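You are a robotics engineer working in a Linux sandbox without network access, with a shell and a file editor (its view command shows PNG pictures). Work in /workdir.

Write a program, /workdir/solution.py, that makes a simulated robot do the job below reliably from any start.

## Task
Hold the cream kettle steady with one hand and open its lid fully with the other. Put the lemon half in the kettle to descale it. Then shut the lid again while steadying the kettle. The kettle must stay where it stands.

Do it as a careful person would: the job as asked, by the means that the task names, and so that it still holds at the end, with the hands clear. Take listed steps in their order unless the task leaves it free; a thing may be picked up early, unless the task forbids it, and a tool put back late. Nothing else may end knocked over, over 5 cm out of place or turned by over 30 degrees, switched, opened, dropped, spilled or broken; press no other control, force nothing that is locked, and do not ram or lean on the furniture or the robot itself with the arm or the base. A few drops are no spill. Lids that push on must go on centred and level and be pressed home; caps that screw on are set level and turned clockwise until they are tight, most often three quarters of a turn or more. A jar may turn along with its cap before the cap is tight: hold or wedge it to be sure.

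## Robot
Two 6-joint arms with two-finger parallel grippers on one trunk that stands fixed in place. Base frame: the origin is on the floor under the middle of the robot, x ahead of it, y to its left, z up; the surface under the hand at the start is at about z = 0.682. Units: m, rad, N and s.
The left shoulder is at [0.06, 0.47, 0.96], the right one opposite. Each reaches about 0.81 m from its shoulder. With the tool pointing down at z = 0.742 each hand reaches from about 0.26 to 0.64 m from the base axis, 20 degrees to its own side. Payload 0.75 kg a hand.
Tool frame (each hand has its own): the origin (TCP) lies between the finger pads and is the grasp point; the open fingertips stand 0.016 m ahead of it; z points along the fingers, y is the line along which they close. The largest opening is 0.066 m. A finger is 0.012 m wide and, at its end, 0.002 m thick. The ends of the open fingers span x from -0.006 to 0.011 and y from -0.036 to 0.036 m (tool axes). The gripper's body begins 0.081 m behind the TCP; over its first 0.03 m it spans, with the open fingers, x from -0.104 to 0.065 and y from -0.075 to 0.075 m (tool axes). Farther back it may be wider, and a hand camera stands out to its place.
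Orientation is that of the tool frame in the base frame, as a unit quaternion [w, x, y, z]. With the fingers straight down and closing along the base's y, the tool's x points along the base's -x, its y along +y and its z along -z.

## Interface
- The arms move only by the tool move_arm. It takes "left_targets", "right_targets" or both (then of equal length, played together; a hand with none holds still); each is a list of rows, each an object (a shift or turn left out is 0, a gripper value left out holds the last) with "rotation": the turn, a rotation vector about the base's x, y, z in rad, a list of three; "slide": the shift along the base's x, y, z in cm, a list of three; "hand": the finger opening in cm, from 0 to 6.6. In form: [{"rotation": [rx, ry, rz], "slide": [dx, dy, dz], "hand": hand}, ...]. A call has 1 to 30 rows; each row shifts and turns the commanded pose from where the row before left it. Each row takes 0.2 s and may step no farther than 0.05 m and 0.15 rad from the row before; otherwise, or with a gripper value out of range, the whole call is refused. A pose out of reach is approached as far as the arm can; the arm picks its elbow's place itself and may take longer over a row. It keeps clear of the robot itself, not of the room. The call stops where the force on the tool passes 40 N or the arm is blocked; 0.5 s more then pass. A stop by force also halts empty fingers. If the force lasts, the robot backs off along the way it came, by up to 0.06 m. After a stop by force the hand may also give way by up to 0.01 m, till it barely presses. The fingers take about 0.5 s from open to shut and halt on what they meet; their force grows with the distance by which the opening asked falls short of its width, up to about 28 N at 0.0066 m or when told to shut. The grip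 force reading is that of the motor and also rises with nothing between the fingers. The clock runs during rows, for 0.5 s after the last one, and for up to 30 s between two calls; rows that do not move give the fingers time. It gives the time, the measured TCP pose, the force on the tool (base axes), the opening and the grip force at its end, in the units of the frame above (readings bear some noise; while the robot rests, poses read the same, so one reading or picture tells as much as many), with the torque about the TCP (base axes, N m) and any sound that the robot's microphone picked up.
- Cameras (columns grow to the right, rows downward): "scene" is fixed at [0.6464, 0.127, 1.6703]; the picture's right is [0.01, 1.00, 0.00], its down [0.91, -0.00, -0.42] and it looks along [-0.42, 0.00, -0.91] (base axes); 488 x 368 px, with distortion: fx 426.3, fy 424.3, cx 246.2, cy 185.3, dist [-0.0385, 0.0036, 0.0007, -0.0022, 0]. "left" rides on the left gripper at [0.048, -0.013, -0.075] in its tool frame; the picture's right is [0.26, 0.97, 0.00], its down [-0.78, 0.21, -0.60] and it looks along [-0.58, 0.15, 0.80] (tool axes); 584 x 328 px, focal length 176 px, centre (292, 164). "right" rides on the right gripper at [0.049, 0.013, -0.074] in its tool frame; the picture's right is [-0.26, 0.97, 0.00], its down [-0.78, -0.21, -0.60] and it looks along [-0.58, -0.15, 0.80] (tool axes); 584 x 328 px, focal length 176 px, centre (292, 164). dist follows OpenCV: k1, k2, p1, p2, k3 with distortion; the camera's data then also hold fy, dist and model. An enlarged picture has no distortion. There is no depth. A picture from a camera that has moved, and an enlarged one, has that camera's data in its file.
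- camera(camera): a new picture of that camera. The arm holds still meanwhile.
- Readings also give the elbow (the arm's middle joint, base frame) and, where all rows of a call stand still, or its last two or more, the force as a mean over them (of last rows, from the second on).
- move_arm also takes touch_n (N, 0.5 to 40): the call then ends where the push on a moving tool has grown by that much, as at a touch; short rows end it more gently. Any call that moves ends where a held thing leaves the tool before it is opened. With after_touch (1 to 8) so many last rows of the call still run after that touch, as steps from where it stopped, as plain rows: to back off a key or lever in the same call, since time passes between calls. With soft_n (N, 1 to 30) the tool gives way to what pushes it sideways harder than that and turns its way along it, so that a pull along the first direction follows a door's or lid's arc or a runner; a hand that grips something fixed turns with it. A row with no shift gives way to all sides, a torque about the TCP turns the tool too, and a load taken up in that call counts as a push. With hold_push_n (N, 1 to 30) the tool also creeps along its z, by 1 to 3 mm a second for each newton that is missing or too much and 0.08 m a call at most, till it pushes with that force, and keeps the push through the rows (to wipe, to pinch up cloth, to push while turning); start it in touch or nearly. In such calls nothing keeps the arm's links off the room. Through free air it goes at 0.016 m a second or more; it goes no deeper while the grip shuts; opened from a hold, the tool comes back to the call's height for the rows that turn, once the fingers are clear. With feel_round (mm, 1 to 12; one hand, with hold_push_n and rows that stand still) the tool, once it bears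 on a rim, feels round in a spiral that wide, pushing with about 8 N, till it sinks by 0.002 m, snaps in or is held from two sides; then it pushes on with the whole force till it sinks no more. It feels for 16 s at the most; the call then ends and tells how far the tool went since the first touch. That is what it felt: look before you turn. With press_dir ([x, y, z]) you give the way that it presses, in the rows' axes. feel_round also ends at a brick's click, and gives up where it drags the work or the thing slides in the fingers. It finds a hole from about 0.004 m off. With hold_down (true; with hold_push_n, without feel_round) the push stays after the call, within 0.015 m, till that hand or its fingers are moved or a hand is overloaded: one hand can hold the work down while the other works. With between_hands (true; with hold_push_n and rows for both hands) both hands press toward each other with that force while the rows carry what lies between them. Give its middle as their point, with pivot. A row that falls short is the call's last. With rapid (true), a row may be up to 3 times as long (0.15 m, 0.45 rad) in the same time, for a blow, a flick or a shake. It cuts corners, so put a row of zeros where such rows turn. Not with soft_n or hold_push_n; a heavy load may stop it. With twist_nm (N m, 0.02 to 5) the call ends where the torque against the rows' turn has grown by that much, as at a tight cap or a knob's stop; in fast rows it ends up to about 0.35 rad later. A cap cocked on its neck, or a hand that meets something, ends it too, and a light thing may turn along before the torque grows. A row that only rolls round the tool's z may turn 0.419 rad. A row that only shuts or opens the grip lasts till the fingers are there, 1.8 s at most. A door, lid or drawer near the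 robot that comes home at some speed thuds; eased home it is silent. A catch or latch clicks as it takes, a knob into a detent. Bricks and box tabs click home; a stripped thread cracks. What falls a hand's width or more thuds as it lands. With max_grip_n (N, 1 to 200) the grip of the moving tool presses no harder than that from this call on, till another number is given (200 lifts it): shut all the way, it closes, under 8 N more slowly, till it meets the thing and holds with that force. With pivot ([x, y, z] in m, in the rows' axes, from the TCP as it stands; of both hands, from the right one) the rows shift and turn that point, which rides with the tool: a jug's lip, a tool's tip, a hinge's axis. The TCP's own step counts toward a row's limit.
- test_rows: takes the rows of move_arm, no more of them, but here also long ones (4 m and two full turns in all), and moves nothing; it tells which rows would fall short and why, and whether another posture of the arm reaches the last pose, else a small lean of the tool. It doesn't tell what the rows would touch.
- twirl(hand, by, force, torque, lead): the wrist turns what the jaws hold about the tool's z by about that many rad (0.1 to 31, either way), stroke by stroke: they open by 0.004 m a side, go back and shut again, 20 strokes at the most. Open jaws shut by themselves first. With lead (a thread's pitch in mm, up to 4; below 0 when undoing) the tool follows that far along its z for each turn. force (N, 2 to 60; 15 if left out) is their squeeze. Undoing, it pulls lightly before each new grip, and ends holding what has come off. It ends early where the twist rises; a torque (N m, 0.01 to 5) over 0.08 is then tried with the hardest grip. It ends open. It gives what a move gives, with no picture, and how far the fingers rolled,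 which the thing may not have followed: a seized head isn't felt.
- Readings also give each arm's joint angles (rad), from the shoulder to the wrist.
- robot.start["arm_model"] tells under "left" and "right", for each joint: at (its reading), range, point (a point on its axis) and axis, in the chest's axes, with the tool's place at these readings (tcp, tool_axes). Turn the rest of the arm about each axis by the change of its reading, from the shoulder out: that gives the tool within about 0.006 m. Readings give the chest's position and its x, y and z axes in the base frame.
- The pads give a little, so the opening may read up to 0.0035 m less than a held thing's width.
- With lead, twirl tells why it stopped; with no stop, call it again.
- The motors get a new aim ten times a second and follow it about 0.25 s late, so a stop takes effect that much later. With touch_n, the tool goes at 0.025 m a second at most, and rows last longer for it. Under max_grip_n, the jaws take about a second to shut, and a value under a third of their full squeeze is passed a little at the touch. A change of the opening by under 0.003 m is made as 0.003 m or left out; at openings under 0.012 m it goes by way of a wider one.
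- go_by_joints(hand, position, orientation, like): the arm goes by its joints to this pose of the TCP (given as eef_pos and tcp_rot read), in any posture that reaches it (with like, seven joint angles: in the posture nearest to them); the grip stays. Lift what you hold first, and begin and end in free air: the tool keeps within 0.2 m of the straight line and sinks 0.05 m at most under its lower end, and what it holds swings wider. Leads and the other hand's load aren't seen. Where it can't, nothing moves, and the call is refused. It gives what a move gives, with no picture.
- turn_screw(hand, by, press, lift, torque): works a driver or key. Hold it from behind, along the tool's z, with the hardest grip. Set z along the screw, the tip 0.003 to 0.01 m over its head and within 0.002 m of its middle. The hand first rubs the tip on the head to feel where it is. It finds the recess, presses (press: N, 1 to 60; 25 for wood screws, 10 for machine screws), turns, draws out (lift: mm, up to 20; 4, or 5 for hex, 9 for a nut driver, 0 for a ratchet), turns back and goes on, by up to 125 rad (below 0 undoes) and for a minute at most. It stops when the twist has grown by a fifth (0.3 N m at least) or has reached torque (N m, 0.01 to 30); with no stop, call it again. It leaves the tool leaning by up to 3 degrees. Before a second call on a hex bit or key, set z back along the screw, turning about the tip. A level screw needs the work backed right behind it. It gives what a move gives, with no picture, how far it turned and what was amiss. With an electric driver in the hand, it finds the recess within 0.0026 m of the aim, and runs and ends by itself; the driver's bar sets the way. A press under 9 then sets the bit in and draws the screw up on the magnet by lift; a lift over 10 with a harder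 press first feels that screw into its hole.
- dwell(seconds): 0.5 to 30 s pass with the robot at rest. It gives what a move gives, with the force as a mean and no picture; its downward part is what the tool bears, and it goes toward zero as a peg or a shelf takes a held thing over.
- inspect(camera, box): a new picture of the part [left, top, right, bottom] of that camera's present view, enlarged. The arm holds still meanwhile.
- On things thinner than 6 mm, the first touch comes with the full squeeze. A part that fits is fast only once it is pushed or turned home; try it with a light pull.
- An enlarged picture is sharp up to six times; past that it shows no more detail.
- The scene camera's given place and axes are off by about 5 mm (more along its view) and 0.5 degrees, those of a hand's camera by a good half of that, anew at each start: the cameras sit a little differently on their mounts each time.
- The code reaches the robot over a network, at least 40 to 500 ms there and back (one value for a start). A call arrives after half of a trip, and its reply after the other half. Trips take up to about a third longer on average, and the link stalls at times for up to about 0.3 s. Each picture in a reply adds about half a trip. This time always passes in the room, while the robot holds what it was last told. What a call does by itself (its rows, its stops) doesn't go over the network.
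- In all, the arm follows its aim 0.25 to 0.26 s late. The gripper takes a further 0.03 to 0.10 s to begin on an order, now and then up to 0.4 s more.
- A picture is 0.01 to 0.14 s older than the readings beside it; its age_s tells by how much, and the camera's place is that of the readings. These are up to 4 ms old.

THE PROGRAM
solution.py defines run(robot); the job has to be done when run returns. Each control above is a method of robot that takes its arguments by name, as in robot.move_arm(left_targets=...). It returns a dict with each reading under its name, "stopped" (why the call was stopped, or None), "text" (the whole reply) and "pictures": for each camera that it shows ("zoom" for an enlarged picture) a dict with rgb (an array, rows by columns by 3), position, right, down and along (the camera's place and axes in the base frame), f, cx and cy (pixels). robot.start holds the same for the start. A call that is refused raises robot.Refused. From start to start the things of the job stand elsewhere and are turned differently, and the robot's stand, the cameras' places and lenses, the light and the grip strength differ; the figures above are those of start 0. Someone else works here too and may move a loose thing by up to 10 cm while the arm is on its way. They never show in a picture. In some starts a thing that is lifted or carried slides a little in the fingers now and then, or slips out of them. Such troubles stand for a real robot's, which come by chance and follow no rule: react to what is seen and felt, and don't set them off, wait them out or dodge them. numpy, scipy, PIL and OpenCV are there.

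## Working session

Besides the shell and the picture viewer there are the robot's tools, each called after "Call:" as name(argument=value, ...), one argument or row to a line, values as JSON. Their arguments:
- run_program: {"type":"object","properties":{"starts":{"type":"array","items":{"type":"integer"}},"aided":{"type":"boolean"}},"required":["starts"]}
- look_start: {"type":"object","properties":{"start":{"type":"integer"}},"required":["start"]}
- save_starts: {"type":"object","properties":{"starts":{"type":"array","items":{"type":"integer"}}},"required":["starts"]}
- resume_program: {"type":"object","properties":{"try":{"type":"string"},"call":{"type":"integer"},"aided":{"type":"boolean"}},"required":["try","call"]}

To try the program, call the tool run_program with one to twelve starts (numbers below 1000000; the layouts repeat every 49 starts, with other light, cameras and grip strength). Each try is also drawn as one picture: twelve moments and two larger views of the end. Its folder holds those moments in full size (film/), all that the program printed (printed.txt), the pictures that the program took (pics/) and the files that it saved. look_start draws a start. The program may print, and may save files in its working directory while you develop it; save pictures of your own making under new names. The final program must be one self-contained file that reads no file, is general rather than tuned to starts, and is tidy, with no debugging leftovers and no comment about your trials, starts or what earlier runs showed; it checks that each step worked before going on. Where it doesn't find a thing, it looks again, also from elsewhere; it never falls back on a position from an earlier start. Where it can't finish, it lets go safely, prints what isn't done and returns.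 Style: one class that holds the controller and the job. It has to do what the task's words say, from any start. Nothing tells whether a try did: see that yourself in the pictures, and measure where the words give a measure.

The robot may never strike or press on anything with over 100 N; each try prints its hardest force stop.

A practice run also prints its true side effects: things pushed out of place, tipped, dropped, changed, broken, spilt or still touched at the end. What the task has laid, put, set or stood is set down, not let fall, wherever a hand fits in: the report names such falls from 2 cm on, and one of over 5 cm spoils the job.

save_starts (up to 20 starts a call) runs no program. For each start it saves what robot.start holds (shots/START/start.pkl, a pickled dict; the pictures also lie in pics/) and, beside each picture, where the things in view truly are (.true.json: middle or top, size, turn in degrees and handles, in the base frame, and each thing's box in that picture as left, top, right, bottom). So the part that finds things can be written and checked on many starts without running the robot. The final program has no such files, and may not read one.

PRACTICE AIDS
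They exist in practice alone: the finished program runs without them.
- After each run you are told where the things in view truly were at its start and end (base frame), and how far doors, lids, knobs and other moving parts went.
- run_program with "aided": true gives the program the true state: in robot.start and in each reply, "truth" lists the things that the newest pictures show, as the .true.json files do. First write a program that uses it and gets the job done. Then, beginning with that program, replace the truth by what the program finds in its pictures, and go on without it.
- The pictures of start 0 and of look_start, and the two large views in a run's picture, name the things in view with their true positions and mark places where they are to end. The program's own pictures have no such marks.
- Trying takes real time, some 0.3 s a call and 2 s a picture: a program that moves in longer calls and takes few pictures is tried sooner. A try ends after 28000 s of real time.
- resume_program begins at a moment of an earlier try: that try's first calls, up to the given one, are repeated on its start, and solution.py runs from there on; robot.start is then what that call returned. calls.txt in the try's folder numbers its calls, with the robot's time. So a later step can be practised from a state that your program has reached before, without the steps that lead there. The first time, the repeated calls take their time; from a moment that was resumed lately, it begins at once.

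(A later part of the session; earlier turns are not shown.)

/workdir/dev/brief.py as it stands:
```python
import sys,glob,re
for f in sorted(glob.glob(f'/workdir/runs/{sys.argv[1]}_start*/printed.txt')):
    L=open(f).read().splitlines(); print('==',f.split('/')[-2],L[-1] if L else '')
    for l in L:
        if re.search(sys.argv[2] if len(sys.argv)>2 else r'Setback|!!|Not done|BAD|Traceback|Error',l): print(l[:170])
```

Call:
run_program(
  starts=[0,6,7,30,1,4,8,9],
  aided=true,
)

```text
start 0: the program ran to its end; ended at 215 s after 148 calls; force stops 0; side effects: none; picture: runs/019_start0/film.png
truly, at the start (base frame, m): kettle middle [0.421, 0.137, 0.78], turned -147.0 degrees; kettle lid middle [0.444, 0.152, 0.881], turned to -0.0 degrees (shut 0.0, open 82.0); lemon half middle [0.467, -0.033, 0.695], turned 85.0 degrees; lid middle [0.52, 0.365, 0.777], turned -81.0 degrees; kettle switch middle [0.348, 0.205, 0.704], turned to -0.0 degrees (shut 0.0, open 14.0)
truly, at the end (base frame, m): kettle middle [0.423, 0.138, 0.78], turned -144.0 degrees; kettle lid middle [0.446, 0.154, 0.884], turned to 2.8 degrees (shut 0.0, open 82.0); lid middle [0.52, 0.365, 0.777], turned -81.0 degrees; apricot jam jar middle [0.52, 0.365, 0.731], turned -81.0 degrees; slice of bread middle [0.449, 0.56, 0.694]
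truly, parts that move: kettle lid turns from 0 (shut) to 82 (open) degrees: -0 at the start, -0 to 82 on the way, 2.8 at the end; kettle switch turns from 0 (shut) to 14 (open) degrees: -0 at the start, -0 to -0 on the way, 0 at the end; toaster browning dial turns from 0 (shut) to 180 (open) degrees: 90 at the start, 90 to 90 on the way, 90 at the end; left ring knob turns from 0 (shut) to 160 (open) degrees: 0 at the start, 0 to 0 on the way, 0 at the end
  TRUE after drop_lemon K [0.423, 0.136] -147.0 tilt 0 lid 81.8 L [0.458, 0.164, 0.709] tilt 0
  144  > shut_lid
  144   > hold_kettle
  148    plan right 0.9 {'at': 16.0, 'azimuth': 52.5, 'elevation': 24.0, 'flip': 1.0, 'roll': 0.0, 'shy': -0.003}
  149    gap r 0.044 -> 0.0439 0.0
  154    see 24 right 0.50 n121 s0 ok K [0.446 0.155 3.735] lid 81.9 L [ 0.367 -0.036] [ -0.  -4.   3.  12. -15. -66.]
  156    move r err [ 0.4 -0.2 -0. ] calls 1 F16 strain 0.6
  156    see 25 right 0.44 n107 s1 ok K [0.446 0.155 3.735] lid 81.9 L [ 0.367 -0.036] [ -0.  -2.   3.  14. -13. -63.]
  158    move r err [ 0.4 -1.5  0.3] calls 1 F18 strain 1.4
  159    gap r 0.0 -> 0.0216 27.7
  161    lean r [-1.5  0.  -5. ] moved [-0.4  0.4 -0.3] F13 gap 0.0216
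  161   TRUE after hold_kettle K [0.423, 0.136] -147.0 tilt 0 lid 81.8 L [0.458, 0.164, 0.709] tilt 0
  161   see 26 scene 0.53 n286 s0 ok lw0.50 K [0.446 0.155 3.736] lid 81.6 L [ 0.367 -0.036] 
  161   > grip_knob
  162    gap l 0.048 -> 0.0481 0.1
  167    see 27 left 0.37 n140 s8 ok lw0.21 K [0.447 0.155 3.736] lid 82.2 L [ 0.368 -0.035] [ -8.  -3.   1.  35.  19. -11.]
  170    move l err [ 1.3  0.5 -0.7] calls 1 F14 strain 0.4
  170    see 28 left 0.39 n95 s16 ok lw0.31 K [0.447 0.155 3.736] lid 82.0 L [ 0.368 -0.035] [-16.  -7.   1.  34.  23.  -6.]
  171    move l err [-0.5  0.3 -1.5] calls 1 F13 strain 1.5
  172    gap l 0.0 -> 0.0214 28.4
  172   TRUE after grip_knob K [0.423, 0.136] -147.0 tilt 0 lid 81.2
  190   follow l err [6.7 3.  2.6] F17 strain [-7.2 -2.1 -1.4]
  190   TRUE  K [0.423, 0.137] -145.0 tilt 0 lid 3.9
  190   > press_home
  192    lean l [-0.6  0.  -3. ] moved [-0.3 -0.4 -1.8] F13 gap 0.0214
  193    lean l [-1.2  0.  -6. ] moved [-0.9 -0.3 -2.1] F19 gap 0.0214
  194    lean l [-1.8  0.  -9. ] moved [-1.2 -0.1 -2.1] F16 gap 0.0214
  195    lean l [ -2.4   0.  -12. ] moved [-0.9 -0.6 -2.7] F22 gap 0.0214
  196    !! None ['heard: click'] {'left': 29, 'right': 13}
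  196    lean l [ -3.   0. -15.] moved [-2.4 -1.8 -4.8] F29 gap 0.0216
  196   TRUE after press_home K [0.423, 0.138] -144.0 tilt 0 lid -0.0
  198   gap l 0.044 -> 0.0444 0.0
  201   move l err [-1.   1.9  0.1] calls 1 F10 strain 3.4
  201   see 29 left 0.35 n155 s17 ok lw0.24 K [0.448 0.154 3.745] lid 0.3 L [ 0.368 -0.037] [-13.   2. -12.  40.  16.   4.]
  201  TRUE after shut_lid K [0.423, 0.138] -144.0 tilt 0 lid 2.8
  207  gap r 0.044 -> 0.0444 0.2
  210  move r err [ 0.2  0.3 -0.5] calls 1 F18 strain 0.6
Done.
real 771 s, robot 215 s

start 6: the program ran to its end; ended at 192 s after 126 calls; force stops 0; side effects: none; picture: runs/019_start6/film.png
truly, at the start (base frame, m): kettle middle [0.47, 0.189, 0.78], turned -89.0 degrees; kettle lid middle [0.471, 0.217, 0.881], turned to -0.0 degrees (shut 0.0, open 82.0); lemon half middle [0.428, -0.087, 0.695], turned 0.0 degrees; kettle switch middle [0.374, 0.164, 0.704], turned to -0.0 degrees (shut 0.0, open 14.0); lid middle [0.57, 0.365, 0.777], turned -81.0 degrees
truly, at the end (base frame, m): kettle middle [0.472, 0.19, 0.78], turned -91.0 degrees; kettle lid middle [0.472, 0.169, 0.938], turned to 81.8 degrees (shut 0.0, open 82.0); lemon half middle [0.421, -0.072, 0.695], turned 10.0 degrees
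truly, parts that move: kettle lid turns from 0 (shut) to 82 (open) degrees: -0 at the start, -0 to 82 on the way, 81.8 at the end; kettle switch turns from 0 (shut) to 14 (open) degrees: -0 at the start, -0 to -0 on the way, 0 at the end; toaster browning dial turns from 0 (shut) to 180 (open) degrees: 90 at the start, 90 to 90 on the way, 90 at the end
: 57.0, 'flip': 1.0, 'height': 0.0, 'ahead': 0.008, 'shy': 0.003, 'roll': 0.0}
  141   !! stopped (left hand): the held thing left the tool; the commanded pose is now the measured one [] {'left': 9, 'right': 5}
  141  TRUE after drop_lemon K [0.472, 0.19] -91.0 tilt 0 lid 81.8 L [0.398, -0.076, 0.695] tilt 0
Setback while trying to put the lemon half in the kettle: the left arm was stopped on its way: stopped (left hand): the held thing left the tool; the commanded pose is now the measured one
  141  > recover
  145  TRUE after recover K [0.472, 0.19] -91.0 tilt 0 lid 81.8 L [0.403, -0.083, 0.694] tilt 1
Setback while trying to put the lemon half in the kettle: the left hand did not get to its place
  145  > recover
  146   gap l 0.044 -> 0.0437 0.0
  150   move l err [0.4 0.4 0.4] calls 1 F22 strain 0.5
  154   see 24 scene 0.49 n302 s0 ok lw0.41 K [0.469 0.219 4.689] lid 82.0 L [ 0.392 -0.077] 
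  154   see 25 scene 0.52 n300 s1 ok lw0.43 K [0.468 0.218 4.695] lid 81.8 L [ 0.392 -0.077] 
  154  TRUE after recover K [0.472, 0.19] -91.0 tilt 0 lid 81.8 L [0.423, -0.078, 0.695] tilt 0
  154  see 26 scene 0.53 n60 s2 ok K [0.468 0.219 4.695] lid 82.0 L [ 0.42  -0.078] 
  154  > pick_lemon
  154   plan left 5.9 {'azimuth': 140.0, 'elevation': 44.0, 'flip': 1.0}
  162   gap l 0.066 -> 0.066 0.0
  167   see 27 left 0.70 n63 s14 ok K [0.466 0.219 4.701] lid 82.0 L [ 0.424 -0.083] [ -9. -15.  17.  12. -17. -63.]
  170   move l err [ 0.3 -0.1  0.8] calls 1 F17 strain 0.5
  170   see 28 left 0.72 n64 s1 ok K [0.466 0.219 4.701] lid 82.0 L [ 0.424 -0.083] [ -9. -12.  18.  12. -19. -62.]
  173   move l err [0.7 1.2 1.9] calls 1 F17 strain 2.2
  173   see 29 left 0.69 n62 s1 ok K [0.467 0.218 4.701] lid 82.0 L [ 0.423 -0.081] [ -9. -11.  17.  12. -18. -62.]
  175   move l err [0.8 0.6 1.4] calls 2 F14 strain 1.3
  177   gap l 0.0 -> 0.0452 6.4
  177  TRUE after pick_lemon K [0.472, 0.19] -91.0 tilt 0 lid 81.8 L [0.424, -0.076, 0.695] tilt 0
  177  > drop_lemon
  180   !! stopped in row 5 (left hand): the held thing left the tool; the commanded pose is now the measured one [] {'left': 1, 'right': 1}
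  180  TRUE after drop_lemon K [0.472, 0.19] -91.0 tilt 0 lid 81.8 L [0.421, -0.072, 0.695] tilt 0
Setback while trying to put the lemon half in the kettle: the left arm was stopped
  181  gap l 0.044 -> 0.0445 0.1
  187  move l err [ 2.7 -3.3 14.4] calls 2 F14 strain 15.2
Not done: put the lemon half in the kettle, shut the lid, move the hands clear
real 570 s, robot 192 s

start 7: the program ran to its end; ended at 194 s after 154 calls; force stops 0; side effects: none; picture: runs/019_start7/film.png
truly, at the start (base frame, m): kettle middle [0.372, 0.121, 0.78], turned 173.0 degrees; kettle lid middle [0.4, 0.117, 0.881], turned to -0.0 degrees (shut 0.0, open 82.0); lemon half middle [0.343, -0.124, 0.695], turned -176.0 degrees; kettle switch middle [0.36, 0.22, 0.704], turned to -0.0 degrees (shut 0.0, open 14.0); lid middle [0.52, 0.365, 0.777], turned -81.0 degrees; apricot jam jar middle [0.52, 0.365, 0.731], turned -81.0 degrees
truly, at the end (base frame, m): kettle middle [0.376, 0.118, 0.78], turned 173.0 degrees; kettle lid middle [0.354, 0.121, 0.938], turned to 81.8 degrees (shut 0.0, open 82.0); lemon half middle [0.425, -0.077, 0.695], turned 155.0 degrees; mixing bowl middle [0.72, -0.06, 0.728], turned -90.0 degrees; kettle switch middle [0.364, 0.217, 0.704], turned to 0.0 degrees (shut 0.0, open 14.0); lid middle [0.52, 0.365, 0.777], turned -81.0 degrees; apricot jam jar middle [0.52, 0.365, 0.731], turned -81.0 degrees; slice of bread middle [0.449, 0.56, 0.694]
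truly, parts that move: kettle lid turns from 0 (shut) to 82 (open) degrees: -0 at the start, -0 to 82 on the way, 81.8 at the end; kettle switch turns from 0 (shut) to 14 (open) degrees: -0 at the start, -0 to -0 on the way, 0 at the end; igniter button slides from 0 (shut) to 4 (open) mm: -0 at the start, -0 to -0 on the way, -0 at the end; match box lid turns from 0 (shut) to 88 (open) degrees: -0 at the start, -0 to -0 on the way, -0 at the end
left': 2, 'right': 3}
  157  TRUE after drop_lemon K [0.376, 0.118] 173.0 tilt 0 lid 81.8 L [0.429, -0.089, 0.695] tilt 0
Setback while trying to put the lemon half in the kettle: the right arm was stopped
  157  > recover
  159  TRUE after recover K [0.376, 0.118] 173.0 tilt 0 lid 81.8 L [0.419, -0.093, 0.695] tilt 0
Setback while trying to put the lemon half in the kettle: the right hand did not get to its place
  159  > recover
  160   gap r 0.044 -> 0.0438 0.1
  163   move r err [ 1.8  4.6 12.4] calls 1 F19 strain 4.1
  166   see 29 scene 0.53 n301 s0 ok lw0.48 K [0.409 0.111 3.008] lid 82.0 L [ 0.43  -0.094] 
  166   see 30 scene 0.52 n299 s0 ok lw0.39 K [0.409 0.111 3.014] lid 82.1 L [ 0.43  -0.094] 
  166  TRUE after recover K [0.376, 0.118] 173.0 tilt 0 lid 81.8 L [0.419, -0.093, 0.695] tilt 0
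  166  see 31 scene 0.48 n56 s0 ok K [0.408 0.111 3.014] lid 82.0 L [ 0.418 -0.095] 
  166  > pick_lemon
  166   plan right 0.1 {'azimuth': 250.0, 'elevation': 75.0, 'flip': 1.0}
  176   gap r 0.066 -> 0.0658 0.0
  179   see 32 right 0.63 n62 s6 ok K [0.409 0.111 3.015] lid 82.0 L [ 0.419 -0.092] [  5. -14.  -3. -45.  41.  12.]
  180   move r err [-1.   1.1  0.4] calls 1 F17 strain 0.9
  180   see 33 right 0.64 n64 s1 ok K [0.409 0.112 3.015] lid 82.0 L [ 0.419 -0.092] [  6. -10.  -2. -46.  41.  12.]
  182   move r err [-2.5 -1.4 -0.6] calls 1 F17 strain 3.3
  182   see 34 right 0.58 n63 s1 ok K [0.409 0.112 3.015] lid 82.0 L [ 0.418 -0.094] [  6.  -7.  -2. -47.  41.  12.]
  183   move r err [-1.6 -0.2  1.2] calls 1 F23 strain 1.7
  185   gap r 0.0 -> 0.0495 10.3
  185  TRUE after pick_lemon K [0.376, 0.118] 173.0 tilt 0 lid 81.8 L [0.416, -0.091, 0.695] tilt 0
  185  > drop_lemon
  187   move r err [-0.3 -0.6 -1.1] calls 1 F16 strain 0.9
  187   plan right 4.7 {'azimuth': 100.0, 'elevation': 25.0, 'flip': 1.0, 'height': 0.012, 'ahead': 0.018, 'shy': 0.012, 'roll': 0.0}
  192  TRUE after drop_lemon K [0.376, 0.118] 173.0 tilt 0 lid 81.8 L [0.514, -0.074, 1.025] tilt 48
Setback while trying to put the lemon half in the kettle: no free way for the right arm
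  194  !! stopped (right hand): the held thing left the tool; the commanded pose is now the measured one ['heard: thud'] {'left': 1, 'right': 18}
The right hand is not clear: the right arm was stopped on its way: stopped (right hand): the held thing left the tool; the commanded pose is now the measured one
Not done: put the lemon half in the kettle, shut the lid, move the hands clear
real 631 s, robot 194 s

start 30: the program ran to its end; ended at 251 s after 199 calls; force stops 0; side effects: none; picture: runs/019_start30/film.png
truly, at the start (base frame, m): kettle middle [0.35, 0.117, 0.78], turned 97.0 degrees; kettle lid middle [0.353, 0.089, 0.881], turned to -0.0 degrees (shut 0.0, open 82.0); lemon half middle [0.341, -0.104, 0.695], turned -149.0 degrees; lid middle [0.52, 0.315, 0.777], turned -81.0 degrees; kettle switch middle [0.443, 0.153, 0.704], turned to -0.0 degrees (shut 0.0, open 14.0); apricot jam jar middle [0.52, 0.315, 0.731], turned -81.0 degrees
truly, at the end (base frame, m): kettle middle [0.354, 0.117, 0.78], turned 96.0 degrees; kettle lid middle [0.356, 0.089, 0.881], turned to -0.0 degrees (shut 0.0, open 82.0)
truly, parts that move: kettle lid turns from 0 (shut) to 82 (open) degrees: -0 at the start, -0 to 82 on the way, -0 at the end; kettle switch turns from 0 (shut) to 14 (open) degrees: -0 at the start, -0 to -0 on the way, 0 at the end; toaster browning dial turns from 0 (shut) to 180 (open) degrees: 90 at the start, 90 to 90 on the way, 90 at the end; toaster lever slides from 0 (shut) to 60 (open) mm: -0 at the start, -0 to -0 on the way, -0 at the end
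0204
  192   TRUE after hold_kettle K [0.353, 0.117] 96.0 tilt 0 lid 81.8 L [0.357, 0.078, 0.709] tilt 0
  192   see 37 scene 0.48 n287 s0 ok lw0.45 K [0.361 0.088 1.686] lid 81.8 L [ 0.42  -0.007] 
  192   > lower_with_fingers
  194    gap r 0.066 -> 0.0658 0.1
  198    see 38 right 0.49 n235 s2 ok lw0.39 K [0.361 0.089 1.684] lid 81.9 L [ 0.42  -0.007] [ -4. -11.  19.  20. -42. -52.]
  200    move r err [-2.5  0.1 -0.2] calls 1 F22 strain 0.8
  200    see 39 right 0.45 n188 s5 ok lw0.31 K [0.36  0.089 1.681] lid 81.8 L [ 0.42  -0.007] [ -3.  -7.  20.  27. -48. -54.]
  202    move r err [ 0.4 -1.  -0.3] calls 1 F24 strain 0.6
  203    gap r 0.05 -> 0.0502 1.5
  208    follow r err [-1.5 -1.2  1.5] F25 strain [0.1 0.1 0. ]
  208    TRUE  K [0.353, 0.117] 96.0 tilt 0 lid 70.2
  210    gap r 0.066 -> 0.0657 0.0
  218    follow r err [0.1 0.7 2.5] F7 strain [ 0.2 -0.2 -2.2]
  218    TRUE  K [0.353, 0.117] 96.0 tilt 0 lid 2.9
  220    follow r err [-0.4  0.4 -1. ] F20 strain [ 0.  -0.   0.3]
  220    TRUE  K [0.353, 0.117] 96.0 tilt 0 lid 2.9
  223    move r err [-0.8 -0.4 -0.6] calls 1 F18 strain 0.5
  223    see 40 scene 0.47 n299 s0 ok lw0.44 K [0.36  0.089 1.682] lid 3.1 L [ 0.42  -0.007] 
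  223   TRUE after lower_with_fingers K [0.353, 0.117] 96.0 tilt 0 lid 2.9
  223   > grip_knob
  225    gap r 0.048 -> 0.0477 0.1
  227    see 41 right 0.47 n97 s5 ok lw0.35 K [0.36  0.088 1.685] lid 4.4 L [ 0.42  -0.007] [ -2.  -3.  19.  30. -51. -54.]
  229    move r err [-0.2 -0.8  0.4] calls 1 F17 strain 1.4
  229    see 42 right 0.43 n74 s4 ok lw0.41 K [0.36  0.088 1.686] lid 4.5 L [ 0.42  -0.007] [ -0.  -3.  15.  30. -55. -47.]
  231    move r err [ 0.3 -1.1 -0.1] calls 1 F21 strain 1.0
  232    gap r 0.0 -> 0.0228 28.0
  232   TRUE after grip_knob K [0.353, 0.117] 96.0 tilt 0 lid 2.8
  232   > press_home
  233    lean r [-0.6  0.  -3. ] moved [-0.7  0.6 -1.1] F8 gap 0.0228
  234    !! None ['heard: click'] {'left': 14, 'right': 19}
  234    lean r [-1.2  0.  -6. ] moved [-1.7  0.4 -3.9] F19 gap 0.0228
  234   TRUE after press_home K [0.353, 0.117] 96.0 tilt 0 lid -0.0
  236   gap r 0.044 -> 0.0438 0.1
  239   move r err [ 0.2  0.4 -0.8] calls 1 F21 strain 1.1
  239   see 43 right 0.49 n100 s0 ok lw0.42 K [0.36  0.088 1.686] lid 1.2 L [ 0.42  -0.007] [ -0.  -2.  16.  29. -52. -46.]
  239  TRUE after shut_lid K [0.353, 0.117] 96.0 tilt 0 lid -0.0
  244  gap l 0.044 -> 0.0443 0.0
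  248  move l err [-1.4 -0.4 -1.3] calls 1 F16 strain 0.7
Done.
real 969 s, robot 251 s

start 1: the program ran to its end; ended at 254 s after 189 calls; force stops 1, the hardest at 40 N; side effects: none; picture: runs/019_start1/film.png
truly, at the start (base frame, m): kettle middle [0.472, 0.083, 0.78], turned 3.0 degrees; kettle lid middle [0.444, 0.083, 0.881], turned to -0.0 degrees (shut 0.0, open 82.0); lemon half middle [0.399, -0.261, 0.695], turned 134.0 degrees; lid middle [0.57, 0.265, 0.777], turned -81.0 degrees; kettle switch middle [0.501, -0.012, 0.704], turned to -0.0 degrees (shut 0.0, open 14.0)
truly, at the end (base frame, m): kettle middle [0.494, 0.1, 0.78], turned 10.0 degrees; kettle lid middle [0.515, 0.105, 0.938], turned to 81.8 degrees (shut 0.0, open 82.0); lemon half middle [0.404, -0.259, 0.695], turned 134.0 degrees
truly, parts that move: kettle lid turns from 0 (shut) to 82 (open) degrees: -0 at the start, -0 to 81.9 on the way, 81.8 at the end; kettle switch turns from 0 (shut) to 14 (open) degrees: -0 at the start, -0 to -0 on the way, 0 at the end; toaster lever slides from 0 (shut) to 60 (open) mm: -0 at the start, -0 to -0 on the way, -0 at the end; toaster browning dial turns from 0 (shut) to 180 (open) degrees: 90 at the start, 90 to 90 on the way, 90 at the end; igniter button slides from 0 (shut) to 4 (open) mm: -0 at the start, -0 to -0 on the way, -0 at the end
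move r err [1.  0.5 0.2] calls 1 F16 strain 1.3
  207   gap r 0.0 -> 0.0501 4.1
  207  TRUE after pick_lemon K [0.494, 0.1] 10.0 tilt 0 lid 81.8 L [0.401, -0.261, 0.695] tilt 0
  207  > drop_lemon
  210   move r err [ 0.5 -1.5  0.7] calls 1 F17 strain 0.0
  210   plan right 2.5 {'azimuth': 200.0, 'elevation': 25.0, 'flip': 1.0, 'height': 0.012, 'ahead': 0.008, 'shy': 0.012, 'roll': 0.0}
  212  TRUE after drop_lemon K [0.494, 0.1] 10.0 tilt 0 lid 81.8 L [0.503, -0.098, 0.866] tilt 45
Setback while trying to put the lemon half in the kettle: no free way for the right arm
  212  > recover
  218   move r err [1.  0.5 0.8] calls 1 F11 strain 1.0
  219   gap r 0.066 -> 0.066 0.1
  221   move r err [-1.1 -1.8 -0.2] calls 1 F14 strain 0.5
  225   see 32 scene 0.50 n307 s0 ok lw0.41 K [0.464 0.093 0.186] lid 82.0 L [ 0.405 -0.258] 
  225   see 33 scene 0.55 n308 s1 ok lw0.39 K [0.464 0.094 0.178] lid 81.9 L [ 0.405 -0.258] 
  225  TRUE after recover K [0.494, 0.1] 10.0 tilt 0 lid 81.8 L [0.403, -0.26, 0.695] tilt 0
  225  see 34 scene 0.44 n60 s0 ok K [0.464 0.094 0.177] lid 82.0 L [ 0.406 -0.256] 
  225  > pick_lemon
  225   plan right 0.0 {'azimuth': 150.0, 'elevation': 85.0, 'flip': 1.0}
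  234   see 35 right 0.64 n63 s8 ok K [0.464 0.095 0.179] lid 82.0 L [ 0.409 -0.256] [  0. -13.  -1.  30. -27.  10.]
  236   move r err [1.5 0.8 0. ] calls 1 F14 strain 0.3
  236   see 36 right 0.68 n62 s0 ok K [0.464 0.095 0.179] lid 82.0 L [ 0.409 -0.257] [  1. -11.  -1.  29. -28.  10.]
  237   move r err [1.3 0.2 0.3] calls 1 F14 strain 0.1
  237   see 37 right 0.61 n65 s2 ok K [0.464 0.095 0.179] lid 82.0 L [ 0.408 -0.257] [  1.  -7.  -1.  30. -28.  10.]
  239   move r err [ 0.7 -0.3  0.6] calls 1 F14 strain 0.4
  240   gap r 0.0 -> 0.0503 4.8
  240  TRUE after pick_lemon K [0.494, 0.1] 10.0 tilt 0 lid 81.8 L [0.403, -0.259, 0.695] tilt 0
  240  > drop_lemon
  243   move r err [-1.  -0.7 -0.7] calls 1 F16 strain 0.4
  243   plan right 2.5 {'azimuth': 200.0, 'elevation': 25.0, 'flip': 1.0, 'height': 0.012, 'ahead': 0.008, 'shy': 0.012, 'roll': 0.0}
  243  TRUE after drop_lemon K [0.494, 0.1] 10.0 tilt 0 lid 81.8 L [0.402, -0.26, 0.755] tilt 0
Setback while trying to put the lemon half in the kettle: no free way for the right arm
  247  move r err [ 0.9 -0.2 -0. ] calls 1 F17 strain 0.0
  248  gap r 0.066 -> 0.066 0.1
  251  move r err [ 0.2 -0.2 -0.2] calls 1 F16 strain 1.6
Not done: put the lemon half in the kettle, shut the lid, move the hands clear
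real 899 s, robot 254 s

start 4: the program ran to its end; ended at 233 s after 157 calls; force stops 0; side effects: none; picture: runs/019_start4/film.png
truly, at the start (base frame, m): kettle middle [0.434, 0.16, 0.78], turned -53.0 degrees; kettle lid middle [0.418, 0.182, 0.881], turned to -0.0 degrees (shut 0.0, open 82.0); lemon half middle [0.419, -0.055, 0.695], turned 27.0 degrees; lid middle [0.52, 0.365, 0.777], turned -81.0 degrees; kettle switch middle [0.371, 0.083, 0.704], turned to -0.0 degrees (shut 0.0, open 14.0); apricot jam jar middle [0.52, 0.365, 0.731], turned -81.0 degrees; lid middle [0.63, 0.41, 0.777], turned -76.0 degrees
truly, at the end (base frame, m): kettle middle [0.434, 0.16, 0.78], turned -54.0 degrees; kettle lid middle [0.418, 0.183, 0.881], turned to -0.0 degrees (shut 0.0, open 82.0); lid middle [0.52, 0.365, 0.777], turned -81.0 degrees; apricot jam jar middle [0.52, 0.365, 0.731], turned -81.0 degrees
truly, parts that move: kettle lid turns from 0 (shut) to 82 (open) degrees: -0 at the start, -0 to 82 on the way, -0 at the end; kettle switch turns from 0 (shut) to 14 (open) degrees: -0 at the start, -0 to -0 on the way, 0 at the end; igniter button slides from 0 (shut) to 4 (open) mm: -0 at the start, -0 to -0 on the way, -0 at the end; toaster browning dial turns from 0 (shut) to 180 (open) degrees: 90 at the start, 90 to 90 on the way, 90 at the end; match box lid turns from 0 (shut) to 88 (open) degrees: -0 at the start, -0 to -0 on the way, -0 at the end
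 F14 gap 0.023
  166   TRUE after hold_kettle K [0.435, 0.159] -54.0 tilt 0 lid 81.8 L [0.407, 0.198, 0.709] tilt 0
  166   see 27 scene 0.49 n266 s0 ok lw0.31 K [0.414 0.185 5.343] lid 82.0 L [ 0.419 -0.057] 
  166   > lower_with_fingers
  169    gap l 0.066 -> 0.0659 0.1
  172    see 28 left 0.50 n190 s3 ok lw0.35 K [0.414 0.185 5.343] lid 82.0 L [ 0.419 -0.057] [ -3. -17.  14.  -6. -23.  31.]
  174    move l err [ 0.3  1.  -1.3] calls 1 F15 strain 1.6
  174    see 29 left 0.51 n124 s9 ok lw0.43 K [0.415 0.185 5.342] lid 82.0 L [ 0.419 -0.058] [ -7.  -8.  14.  -6. -27.  31.]
  177    move l err [-0.8  0.7 -0.5] calls 1 F14 strain 2.3
  178    gap l 0.05 -> 0.05 0.0
  182    follow l err [0.1 1.6 0.8] F15 strain [-0.3 -0.8 -0.8]
  182    TRUE  K [0.435, 0.16] -54.0 tilt 0 lid 45.1
  183    gap l 0.066 -> 0.0659 0.0
  189    follow l err [0.3 2.  4.2] F13 strain [-0.7 -0.4 -4.4]
  189    TRUE  K [0.435, 0.16] -54.0 tilt 0 lid 2.9
  191    follow l err [ 0.2 -0.4  0.6] F16 strain [-0.6  0.2 -0.4]
  191    TRUE  K [0.435, 0.16] -54.0 tilt 0 lid 2.9
  196    move l err [-0.4 -0.2 -0.4] calls 1 F13 strain 0.4
  196    see 30 scene 0.55 n282 s1 ok lw0.56 K [0.415 0.184 5.342] lid 3.4 L [ 0.419 -0.058] 
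  196   TRUE after lower_with_fingers K [0.435, 0.16] -54.0 tilt 0 lid 2.9
  196   > grip_knob
  198    gap l 0.048 -> 0.0481 0.0
  202    see 31 left 0.59 n188 s1 ok lw0.64 K [0.415 0.184 5.342] lid 3.5 L [ 0.419 -0.058] [ -5.  -7.  13.  -1. -23.  29.]
  204    move l err [-0.6 -0.3 -1.2] calls 1 F8 strain 0.2
  204    see 32 left 0.49 n136 s2 ok lw0.47 K [0.415 0.184 5.342] lid 2.8 L [ 0.419 -0.058] [ -6.  -7.  14.  -3. -26.  27.]
  206    move l err [-0.4  0.3  0.1] calls 1 F7 strain 0.6
  208    gap l 0.0 -> 0.0227 21.7
  208   TRUE after grip_knob K [0.434, 0.16] -54.0 tilt 0 lid 2.3
  208   > press_home
  209    lean l [-0.6  0.  -3. ] moved [0. 0. 0.] F14 gap 0.0227
  210    !! None ['heard: click'] {'left': 19, 'right': 14}
  210    lean l [-1.2  0.  -6. ] moved [-0.8  0.1 -2.2] F19 gap 0.0227
  210   TRUE after press_home K [0.434, 0.16] -54.0 tilt 0 lid -0.0
  213   gap l 0.044 -> 0.0437 0.0
  215   move l err [ 0.5  1.4 -0. ] calls 1 F10 strain 1.4
  215   see 33 left 0.59 n177 s0 ok lw0.62 K [0.415 0.184 5.342] lid 1.1 L [ 0.419 -0.058] [ -6.  -7.  13.  -1. -24.  28.]
  215  TRUE after shut_lid K [0.434, 0.16] -54.0 tilt 0 lid -0.0
  221  gap r 0.044 -> 0.0435 0.2
  226  move r err [ 0.1 -0.2 -1.8] calls 1 F21 strain 1.8
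Done.
real 875 s, robot 233 s

start 8: the program ran to its end; ended at 187 s after 142 calls; force stops 0; side effects: none; picture: runs/019_start8/film.png
truly, at the start (base frame, m): kettle middle [0.379, 0.125, 0.78], turned 22.0 degrees; kettle lid middle [0.353, 0.115, 0.881], turned to -0.0 degrees (shut 0.0, open 82.0); lemon half middle [0.437, -0.062, 0.695], turned -92.0 degrees; lid middle [0.52, 0.315, 0.777], turned -81.0 degrees; kettle switch middle [0.438, 0.045, 0.704], turned to -0.0 degrees (shut 0.0, open 14.0)
truly, at the end (base frame, m): kettle middle [0.376, 0.126, 0.78], turned 22.0 degrees; kettle lid middle [0.35, 0.117, 0.881], turned to -0.0 degrees (shut 0.0, open 82.0); lemon half middle [0.343, 0.113, 0.709], turned -141.0 degrees; lid middle [0.52, 0.315, 0.777], turned -81.0 degrees; slice of bread middle [0.449, 0.51, 0.694]
truly, parts that move: kettle lid turns from 0 (shut) to 82 (open) degrees: -0 at the start, -0 to 82 on the way, -0 at the end; kettle switch turns from 0 (shut) to 14 (open) degrees: -0 at the start, -0 to -0 on the way, 0 at the end; toaster browning dial turns from 0 (shut) to 180 (open) degrees: 90 at the start, 90 to 90 on the way, 90 at the end; toaster lever slides from 0 (shut) to 60 (open) mm: -0 at the start, -0 to -0 on the way, -0 at the end; igniter button slides from 0 (shut) to 4 (open) mm: -0 at the start, -0 to -0 on the way, -0 at the end
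53 s4 ok lw0.48 K [0.349 0.119 0.399] lid 82.0 L [ 0.437 -0.056] [  1. -11.  12.  28. -37.   9.]
  132    move r err [-0.7 -0.9  1.5] calls 1 F17 strain 1.9
  132    see 25 right 0.48 n124 s2 ok lw0.45 K [0.349 0.119 0.4  ] lid 82.0 L [ 0.437 -0.056] [ -0.  -7.   9.  26. -35.   9.]
  135    move r err [-0.7  0.3  2.1] calls 1 F19 strain 2.1
  136    gap r 0.058 -> 0.058 1.0
  139    follow r err [ 0.3  0.6 -0. ] F20 strain [ 0.1 -0.   0.2]
  139    TRUE  K [0.377, 0.126] 22.0 tilt 0 lid 50.1 L [0.344, 0.113, 0.709] tilt 0
  140    gap r 0.066 -> 0.0659 0.1
  145    follow r err [-0.9 -0.1  0.9] F20 strain [ 0.8  0.2 -0.9]
  145    TRUE  K [0.376, 0.126] 22.0 tilt 0 lid 2.9 L [0.344, 0.113, 0.709] tilt 0
  147    follow r err [ 0.2 -2.1  1.5] F22 strain [-0.7  1.1  0.6]
  147    TRUE  K [0.376, 0.126] 22.0 tilt 0 lid 2.9 L [0.344, 0.113, 0.709] tilt 0
  150    move r err [ 2.1 -1.4 -0.3] calls 1 F20 strain 2.6
  150    see 26 scene 0.63 n225 s1 ok lw0.59 K [0.349 0.119 0.404] lid 3.4 L [ 0.437 -0.056] 
  150   TRUE after lower_with_fingers K [0.376, 0.126] 22.0 tilt 0 lid 2.9 L [0.344, 0.113, 0.709] tilt 0
  150   > grip_knob
  152    gap r 0.048 -> 0.0475 0.1
  159    see 27 right 0.45 n93 s4 ok lw0.35 K [0.349 0.119 0.402] lid 4.2 L [ 0.437 -0.055] [ -1.  -6.   5.  24. -42.  12.]
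  161    move r err [1.6 0.6 0.1] calls 1 F18 strain 0.1
  161    see 28 right 0.40 n71 s3 ok lw0.32 K [0.349 0.12  0.402] lid 3.8 L [ 0.437 -0.055] [ -3.  -4.   2.  24. -47.  15.]
  163    move r err [-0.2 -1.1 -0.9] calls 1 F19 strain 1.5
  164    gap r 0.0 -> 0.0227 33.4
  164   TRUE after grip_knob K [0.376, 0.126] 22.0 tilt 0 lid 2.9 L [0.343, 0.113, 0.709] tilt 0
  164   > press_home
  166    lean r [-0.6  0.  -3. ] moved [-0.6 -0.2 -0.6] F8 gap 0.0227
  168    lean r [-1.2  0.  -6. ] moved [-0.7 -0.8 -1.2] F10 gap 0.0227
  169    !! None ['heard: click'] {'left': 14, 'right': 18}
  169    lean r [-1.8  0.  -9. ] moved [-1.3 -1.1 -3.4] F18 gap 0.0227
  169   TRUE after press_home K [0.376, 0.126] 22.0 tilt 0 lid -0.0 L [0.343, 0.113, 0.709] tilt 0
  172   gap r 0.044 -> 0.0439 0.1
  174   move r err [ 0.1 -1.   0.7] calls 1 F19 strain 0.0
  174   see 29 right 0.44 n95 s2 ok lw0.37 K [0.349 0.119 0.401] lid -1.0 L [ 0.437 -0.055] [ -3.  -4.   3.  24. -45.  12.]
  174  TRUE after shut_lid K [0.376, 0.126] 22.0 tilt 0 lid -0.0 L [0.343, 0.113, 0.709] tilt 0
  181  gap l 0.044 -> 0.0436 0.1
  184  move l err [-0.2  1.9  1.8] calls 1 F10 strain 1.8
Done.
real 759 s, robot 187 s

start 9: the program ran to its end; ended at 363 s after 260 calls; force stops 0; side effects: none; picture: runs/019_start9/film.png
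truly, at the start (base frame, m): kettle middle [0.555, 0.128, 0.78], turned -77.0 degrees; kettle lid middle [0.549, 0.156, 0.881], turned to -0.0 degrees (shut 0.0, open 82.0); lemon half middle [0.445, -0.123, 0.695], turned -40.0 degrees; lid middle [0.52, 0.315, 0.777], turned -81.0 degrees; apricot jam jar middle [0.52, 0.315, 0.731], turned -81.0 degrees; kettle switch middle [0.467, 0.083, 0.704], turned to -0.0 degrees (shut 0.0, open 14.0); lid middle [0.63, 0.36, 0.777], turned -76.0 degrees
truly, at the end (base frame, m): kettle middle [0.556, 0.128, 0.78], turned -77.0 degrees; kettle lid middle [0.55, 0.155, 0.881], turned to -0.0 degrees (shut 0.0, open 82.0); lid middle [0.52, 0.315, 0.777], turned -81.0 degrees
truly, parts that move: kettle lid turns from 0 (shut) to 82 (open) degrees: -0 at the start, -0 to 82 on the way, -0 at the end; kettle switch turns from 0 (shut) to 14 (open) degrees: -0 at the start, -0 to -0 on the way, 0 at the end; igniter button slides from 0 (shut) to 4 (open) mm: -0 at the start, -0 to -0 on the way, -0 at the end; match box lid turns from 0 (shut) to 88 (open) degrees: -0 at the start, -0 to -0 on the way, -0 at the end; toaster browning dial turns from 0 (shut) to 180 (open) degrees: 90 at the start, 90 to 90 on the way, 90 at the end; toaster lever slides from 0 (shut) to 60 (open) mm: -0 at the start, -0 to -0 on the way, -0 at the end; left ring knob turns from 0 (shut) to 160 (open) degrees: 0 at the start, 0 to 0 on the way, 0 at the end
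[0.556, 0.128] -77.0 tilt 0 lid 81.8
  295   see 47 scene 0.53 n300 s0 ok lw0.30 K [0.544 0.155 4.94 ] lid 81.6 L [ 0.368 -0.003] 
  295   > lower_with_fingers
  297    gap l 0.066 -> 0.0656 0.0
  303    see 48 left 0.43 n128 s3 ok lw0.30 K [0.544 0.155 4.937] lid 81.9 L [ 0.368 -0.003] [ 16. -25.  22. -53.  -9. -40.]
  304    move l err [0.8 0.1 1.5] calls 1 F19 strain 0.9
  304    see 49 left 0.41 n96 s1 ok lw0.32 K [0.544 0.155 4.937] lid 81.9 L [ 0.368 -0.003] [ 16. -26.  23. -56. -10. -45.]
  307    move l err [-1.2 -0.6  1.9] calls 1 F21 strain 2.0
  308    gap l 0.05 -> 0.05 1.2
  311    follow l err [-0.2  3.1 13.5] F18 strain [-0.9 -1.4 -2.7]
  311    TRUE  K [0.556, 0.128] -77.0 tilt 0 lid 64.6
  312    gap l 0.066 -> 0.066 0.0
  318    follow l err [-0.8  2.3  8.6] F16 strain [-0.4 -1.2 -8.7]
  318    TRUE  K [0.556, 0.128] -78.0 tilt 0 lid 2.9
  320    follow l err [-0.8  0.2 -1.4] F20 strain [-0.  -0.6  0.3]
  320    TRUE  K [0.556, 0.128] -78.0 tilt 0 lid 2.9
  324    move l err [0.2 0.6 0.1] calls 1 F16 strain 1.2
  324    see 50 scene 0.61 n271 s0 ok lw0.55 K [0.544 0.155 4.933] lid 2.8 L [ 0.368 -0.003] 
  324   TRUE after lower_with_fingers K [0.556, 0.128] -78.0 tilt 0 lid 2.9
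  324   > grip_knob
  326    gap l 0.048 -> 0.048 0.2
  331    see 51 left 0.51 n130 s6 ok lw0.50 K [0.544 0.155 4.933] lid 3.5 L [ 0.368 -0.003] [ 16. -19.  25. -60. -13. -39.]
  333    move l err [ 0.  -0.1  0.3] calls 1 F20 strain 0.9
  333    see 52 left 0.45 n100 s8 ok lw0.40 K [0.544 0.155 4.933] lid 3.2 L [ 0.368 -0.004] [ 12. -11.  24. -62. -20. -37.]
  334    move l err [-0.3 -0.7  0.6] calls 1 F21 strain 0.9
  336    gap l 0.0 -> 0.0228 29.3
  336   TRUE after grip_knob K [0.556, 0.128] -77.0 tilt 0 lid 3.0
  336   > press_home
  338    lean l [-0.6  0.  -3. ] moved [-0.1 -0.1 -1.4] F9 gap 0.0228
  339    lean l [-1.2  0.  -6. ] moved [-0.3 -0.7 -2.1] F28 gap 0.0228
  340    !! None ['heard: click'] {'left': 21, 'right': 13}
  340    lean l [-1.8  0.  -9. ] moved [-2.1 -0.2 -5.2] F21 gap 0.0228
  340   TRUE after press_home K [0.556, 0.128] -78.0 tilt 0 lid -0.0
  343   gap l 0.044 -> 0.0436 0.0
  345   move l err [0.4 0.9 0.4] calls 1 F9 strain 0.6
  345   see 53 left 0.56 n143 s3 ok lw0.58 K [0.545 0.155 4.932] lid 0.4 L [ 0.368 -0.004] [ 11. -13.  22. -53. -20. -40.]
  345  TRUE after shut_lid K [0.556, 0.128] -78.0 tilt 0 lid -0.0
  351  gap r 0.044 -> 0.0436 0.0
  356  move r err [-0.8  0.6 -1.2] calls 1 F21 strain 2.0
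Done.
real 1390 s, robot 362 s
```

```bash
cd /workdir; python dev/brief.py 019
```

```text
== 019_start0 real 771 s, robot 215 s
  196    !! None ['heard: click'] {'left': 29, 'right': 13}
== 019_start1 real 899 s, robot 254 s
    6  see 4 left 0.31 n56 s2 BAD K [0.436 0.078 0.036] lid 0.0 L [0. 0.] [ 0.  0. -0.  0.  0.  0.]
   47    !! stopped in row 4 (right hand): the held thing left the tool; the commanded pose is now the measured one [] {'left': 4, 'right': 1}
Setback while trying to open the lid: the lid's catch did not give
   64   !! stopped in row 5 (left hand): the force on the tool passed its limit at 40 N (the readings are from after the stop); the commanded pose is now the measured one
Setback while trying to open the lid: the left arm was stopped
Setback while trying to put the lemon half in the kettle: no free way for the right arm
Setback while trying to put the lemon half in the kettle: no free way for the right arm
Setback while trying to put the lemon half in the kettle: no free way for the right arm
Not done: put the lemon half in the kettle, shut the lid, move the hands clear
== 019_start30 real 969 s, robot 251 s
    5  see 4 left 0.29 n56 s5 BAD K [0.358 0.083 1.693] lid 0.0 L [0. 0.] [ 0. -0.  0. -0.  0.  0.]
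   90   !! stopped (right hand): the held thing left the tool; the commanded pose is now the measured one ['heard: thud'] {'left': 2, 'right': 10}
Setback while trying to put the lemon half in the kettle: the right arm was stopped on its way: stopped (right hand): the held thing left the tool; the commanded pose is 
  132   !! stopped in row 10 (right hand): the held thing left the tool; the commanded pose is now the measured one [] {'left': 4, 'right': 1}
Setback while trying to put the lemon half in the kettle: the right arm was stopped
Setback while trying to put the lemon half in the kettle: the right hand did not get to its place
  234    !! None ['heard: click'] {'left': 14, 'right': 19}
== 019_start4 real 875 s, robot 233 s
Setback while trying to open the lid: the lid did not stay open
  210    !! None ['heard: click'] {'left': 19, 'right': 14}
== 019_start6 real 570 s, robot 192 s
   78  see 13 scene 0.67 n22 s2 BAD K [0.471 0.221 4.691] lid 82.0 L [ 0.424 -0.083] 
  110   !! stopped in row 8 (right hand): the held thing left the tool; the commanded pose is now the measured one [] {'left': 1, 'right': 12}
Setback while trying to put the lemon half in the kettle: the right arm was stopped
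Setback while trying to put the lemon half in the kettle: the right hand did not get to its place
  141   !! stopped (left hand): the held thing left the tool; the commanded pose is now the measured one [] {'left': 9, 'right': 5}
Setback while trying to put the lemon half in the kettle: the left arm was stopped on its way: stopped (left hand): the held thing left the tool; the commanded pose is no
Setback while trying to put the lemon half in the kettle: the left hand did not get to its place
  180   !! stopped in row 5 (left hand): the held thing left the tool; the commanded pose is now the measured one [] {'left': 1, 'right': 1}
Setback while trying to put the lemon half in the kettle: the left arm was stopped
Not done: put the lemon half in the kettle, shut the lid, move the hands clear
== 019_start7 real 631 s, robot 194 s
    5  see 4 left 0.27 n56 s6 BAD K [0.417 0.113 3.007] lid -0.0 L [0. 0.] [ 0.  0.  0. -0. -0.  0.]
Setback while trying to put the lemon half in the kettle: no free way for the right arm
  125   !! stopped (right hand): the held thing left the tool; the commanded pose is now the measured one ['heard: thud'] {'left': 5, 'right': 7}
Setback while trying to put the lemon half in the kettle: the right arm was stopped on its way: stopped (right hand): the held thing left the tool; the commanded pose is 
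  157   !! stopped in row 5 (right hand): the held thing left the tool; the commanded pose is now the measured one [] {'left': 2, 'right': 3}
Setback while trying to put the lemon half in the kettle: the right arm was stopped
Setback while trying to put the lemon half in the kettle: the right hand did not get to its place
Setback while trying to put the lemon half in the kettle: no free way for the right arm
  194  !! stopped (right hand): the held thing left the tool; the commanded pose is now the measured one ['heard: thud'] {'left': 1, 'right': 18}
Not done: put the lemon half in the kettle, shut the lid, move the hands clear
== 019_start8 real 759 s, robot 187 s
  169    !! None ['heard: click'] {'left': 14, 'right': 18}
== 019_start9 real 1390 s, robot 362 s
    5  see 4 left 0.21 n56 s3 BAD K [0.537 0.161 4.937] lid -0.0 L [0. 0.] [ 0.  0. -0. -0. -0. -0.]
   84  see 16 scene 0.26 n42 s4 BAD K [0.546 0.158 4.931] lid 82.0 L [0.504 0.308] 
  108   see 19 right 0.00 n64 s0 BAD K [0.543 0.157 4.933] lid 82.0 L [ 0.443 -0.121] [ 15. -16.  21. -40. -14.  -2.]
Setback while trying to shut the lid: the left hand missed the knob
  238    see 39 right 0.34 n218 s0 BAD lw0.41 K [0.544 0.156 4.935] lid 82.0 L [ 0.368 -0.003] [ 14. -11.  23. -45. -11.  -0.]
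Setback while trying to shut the lid: the left hand missed the knob
  340    !! None ['heard: click'] {'left': 21, 'right': 13}
```

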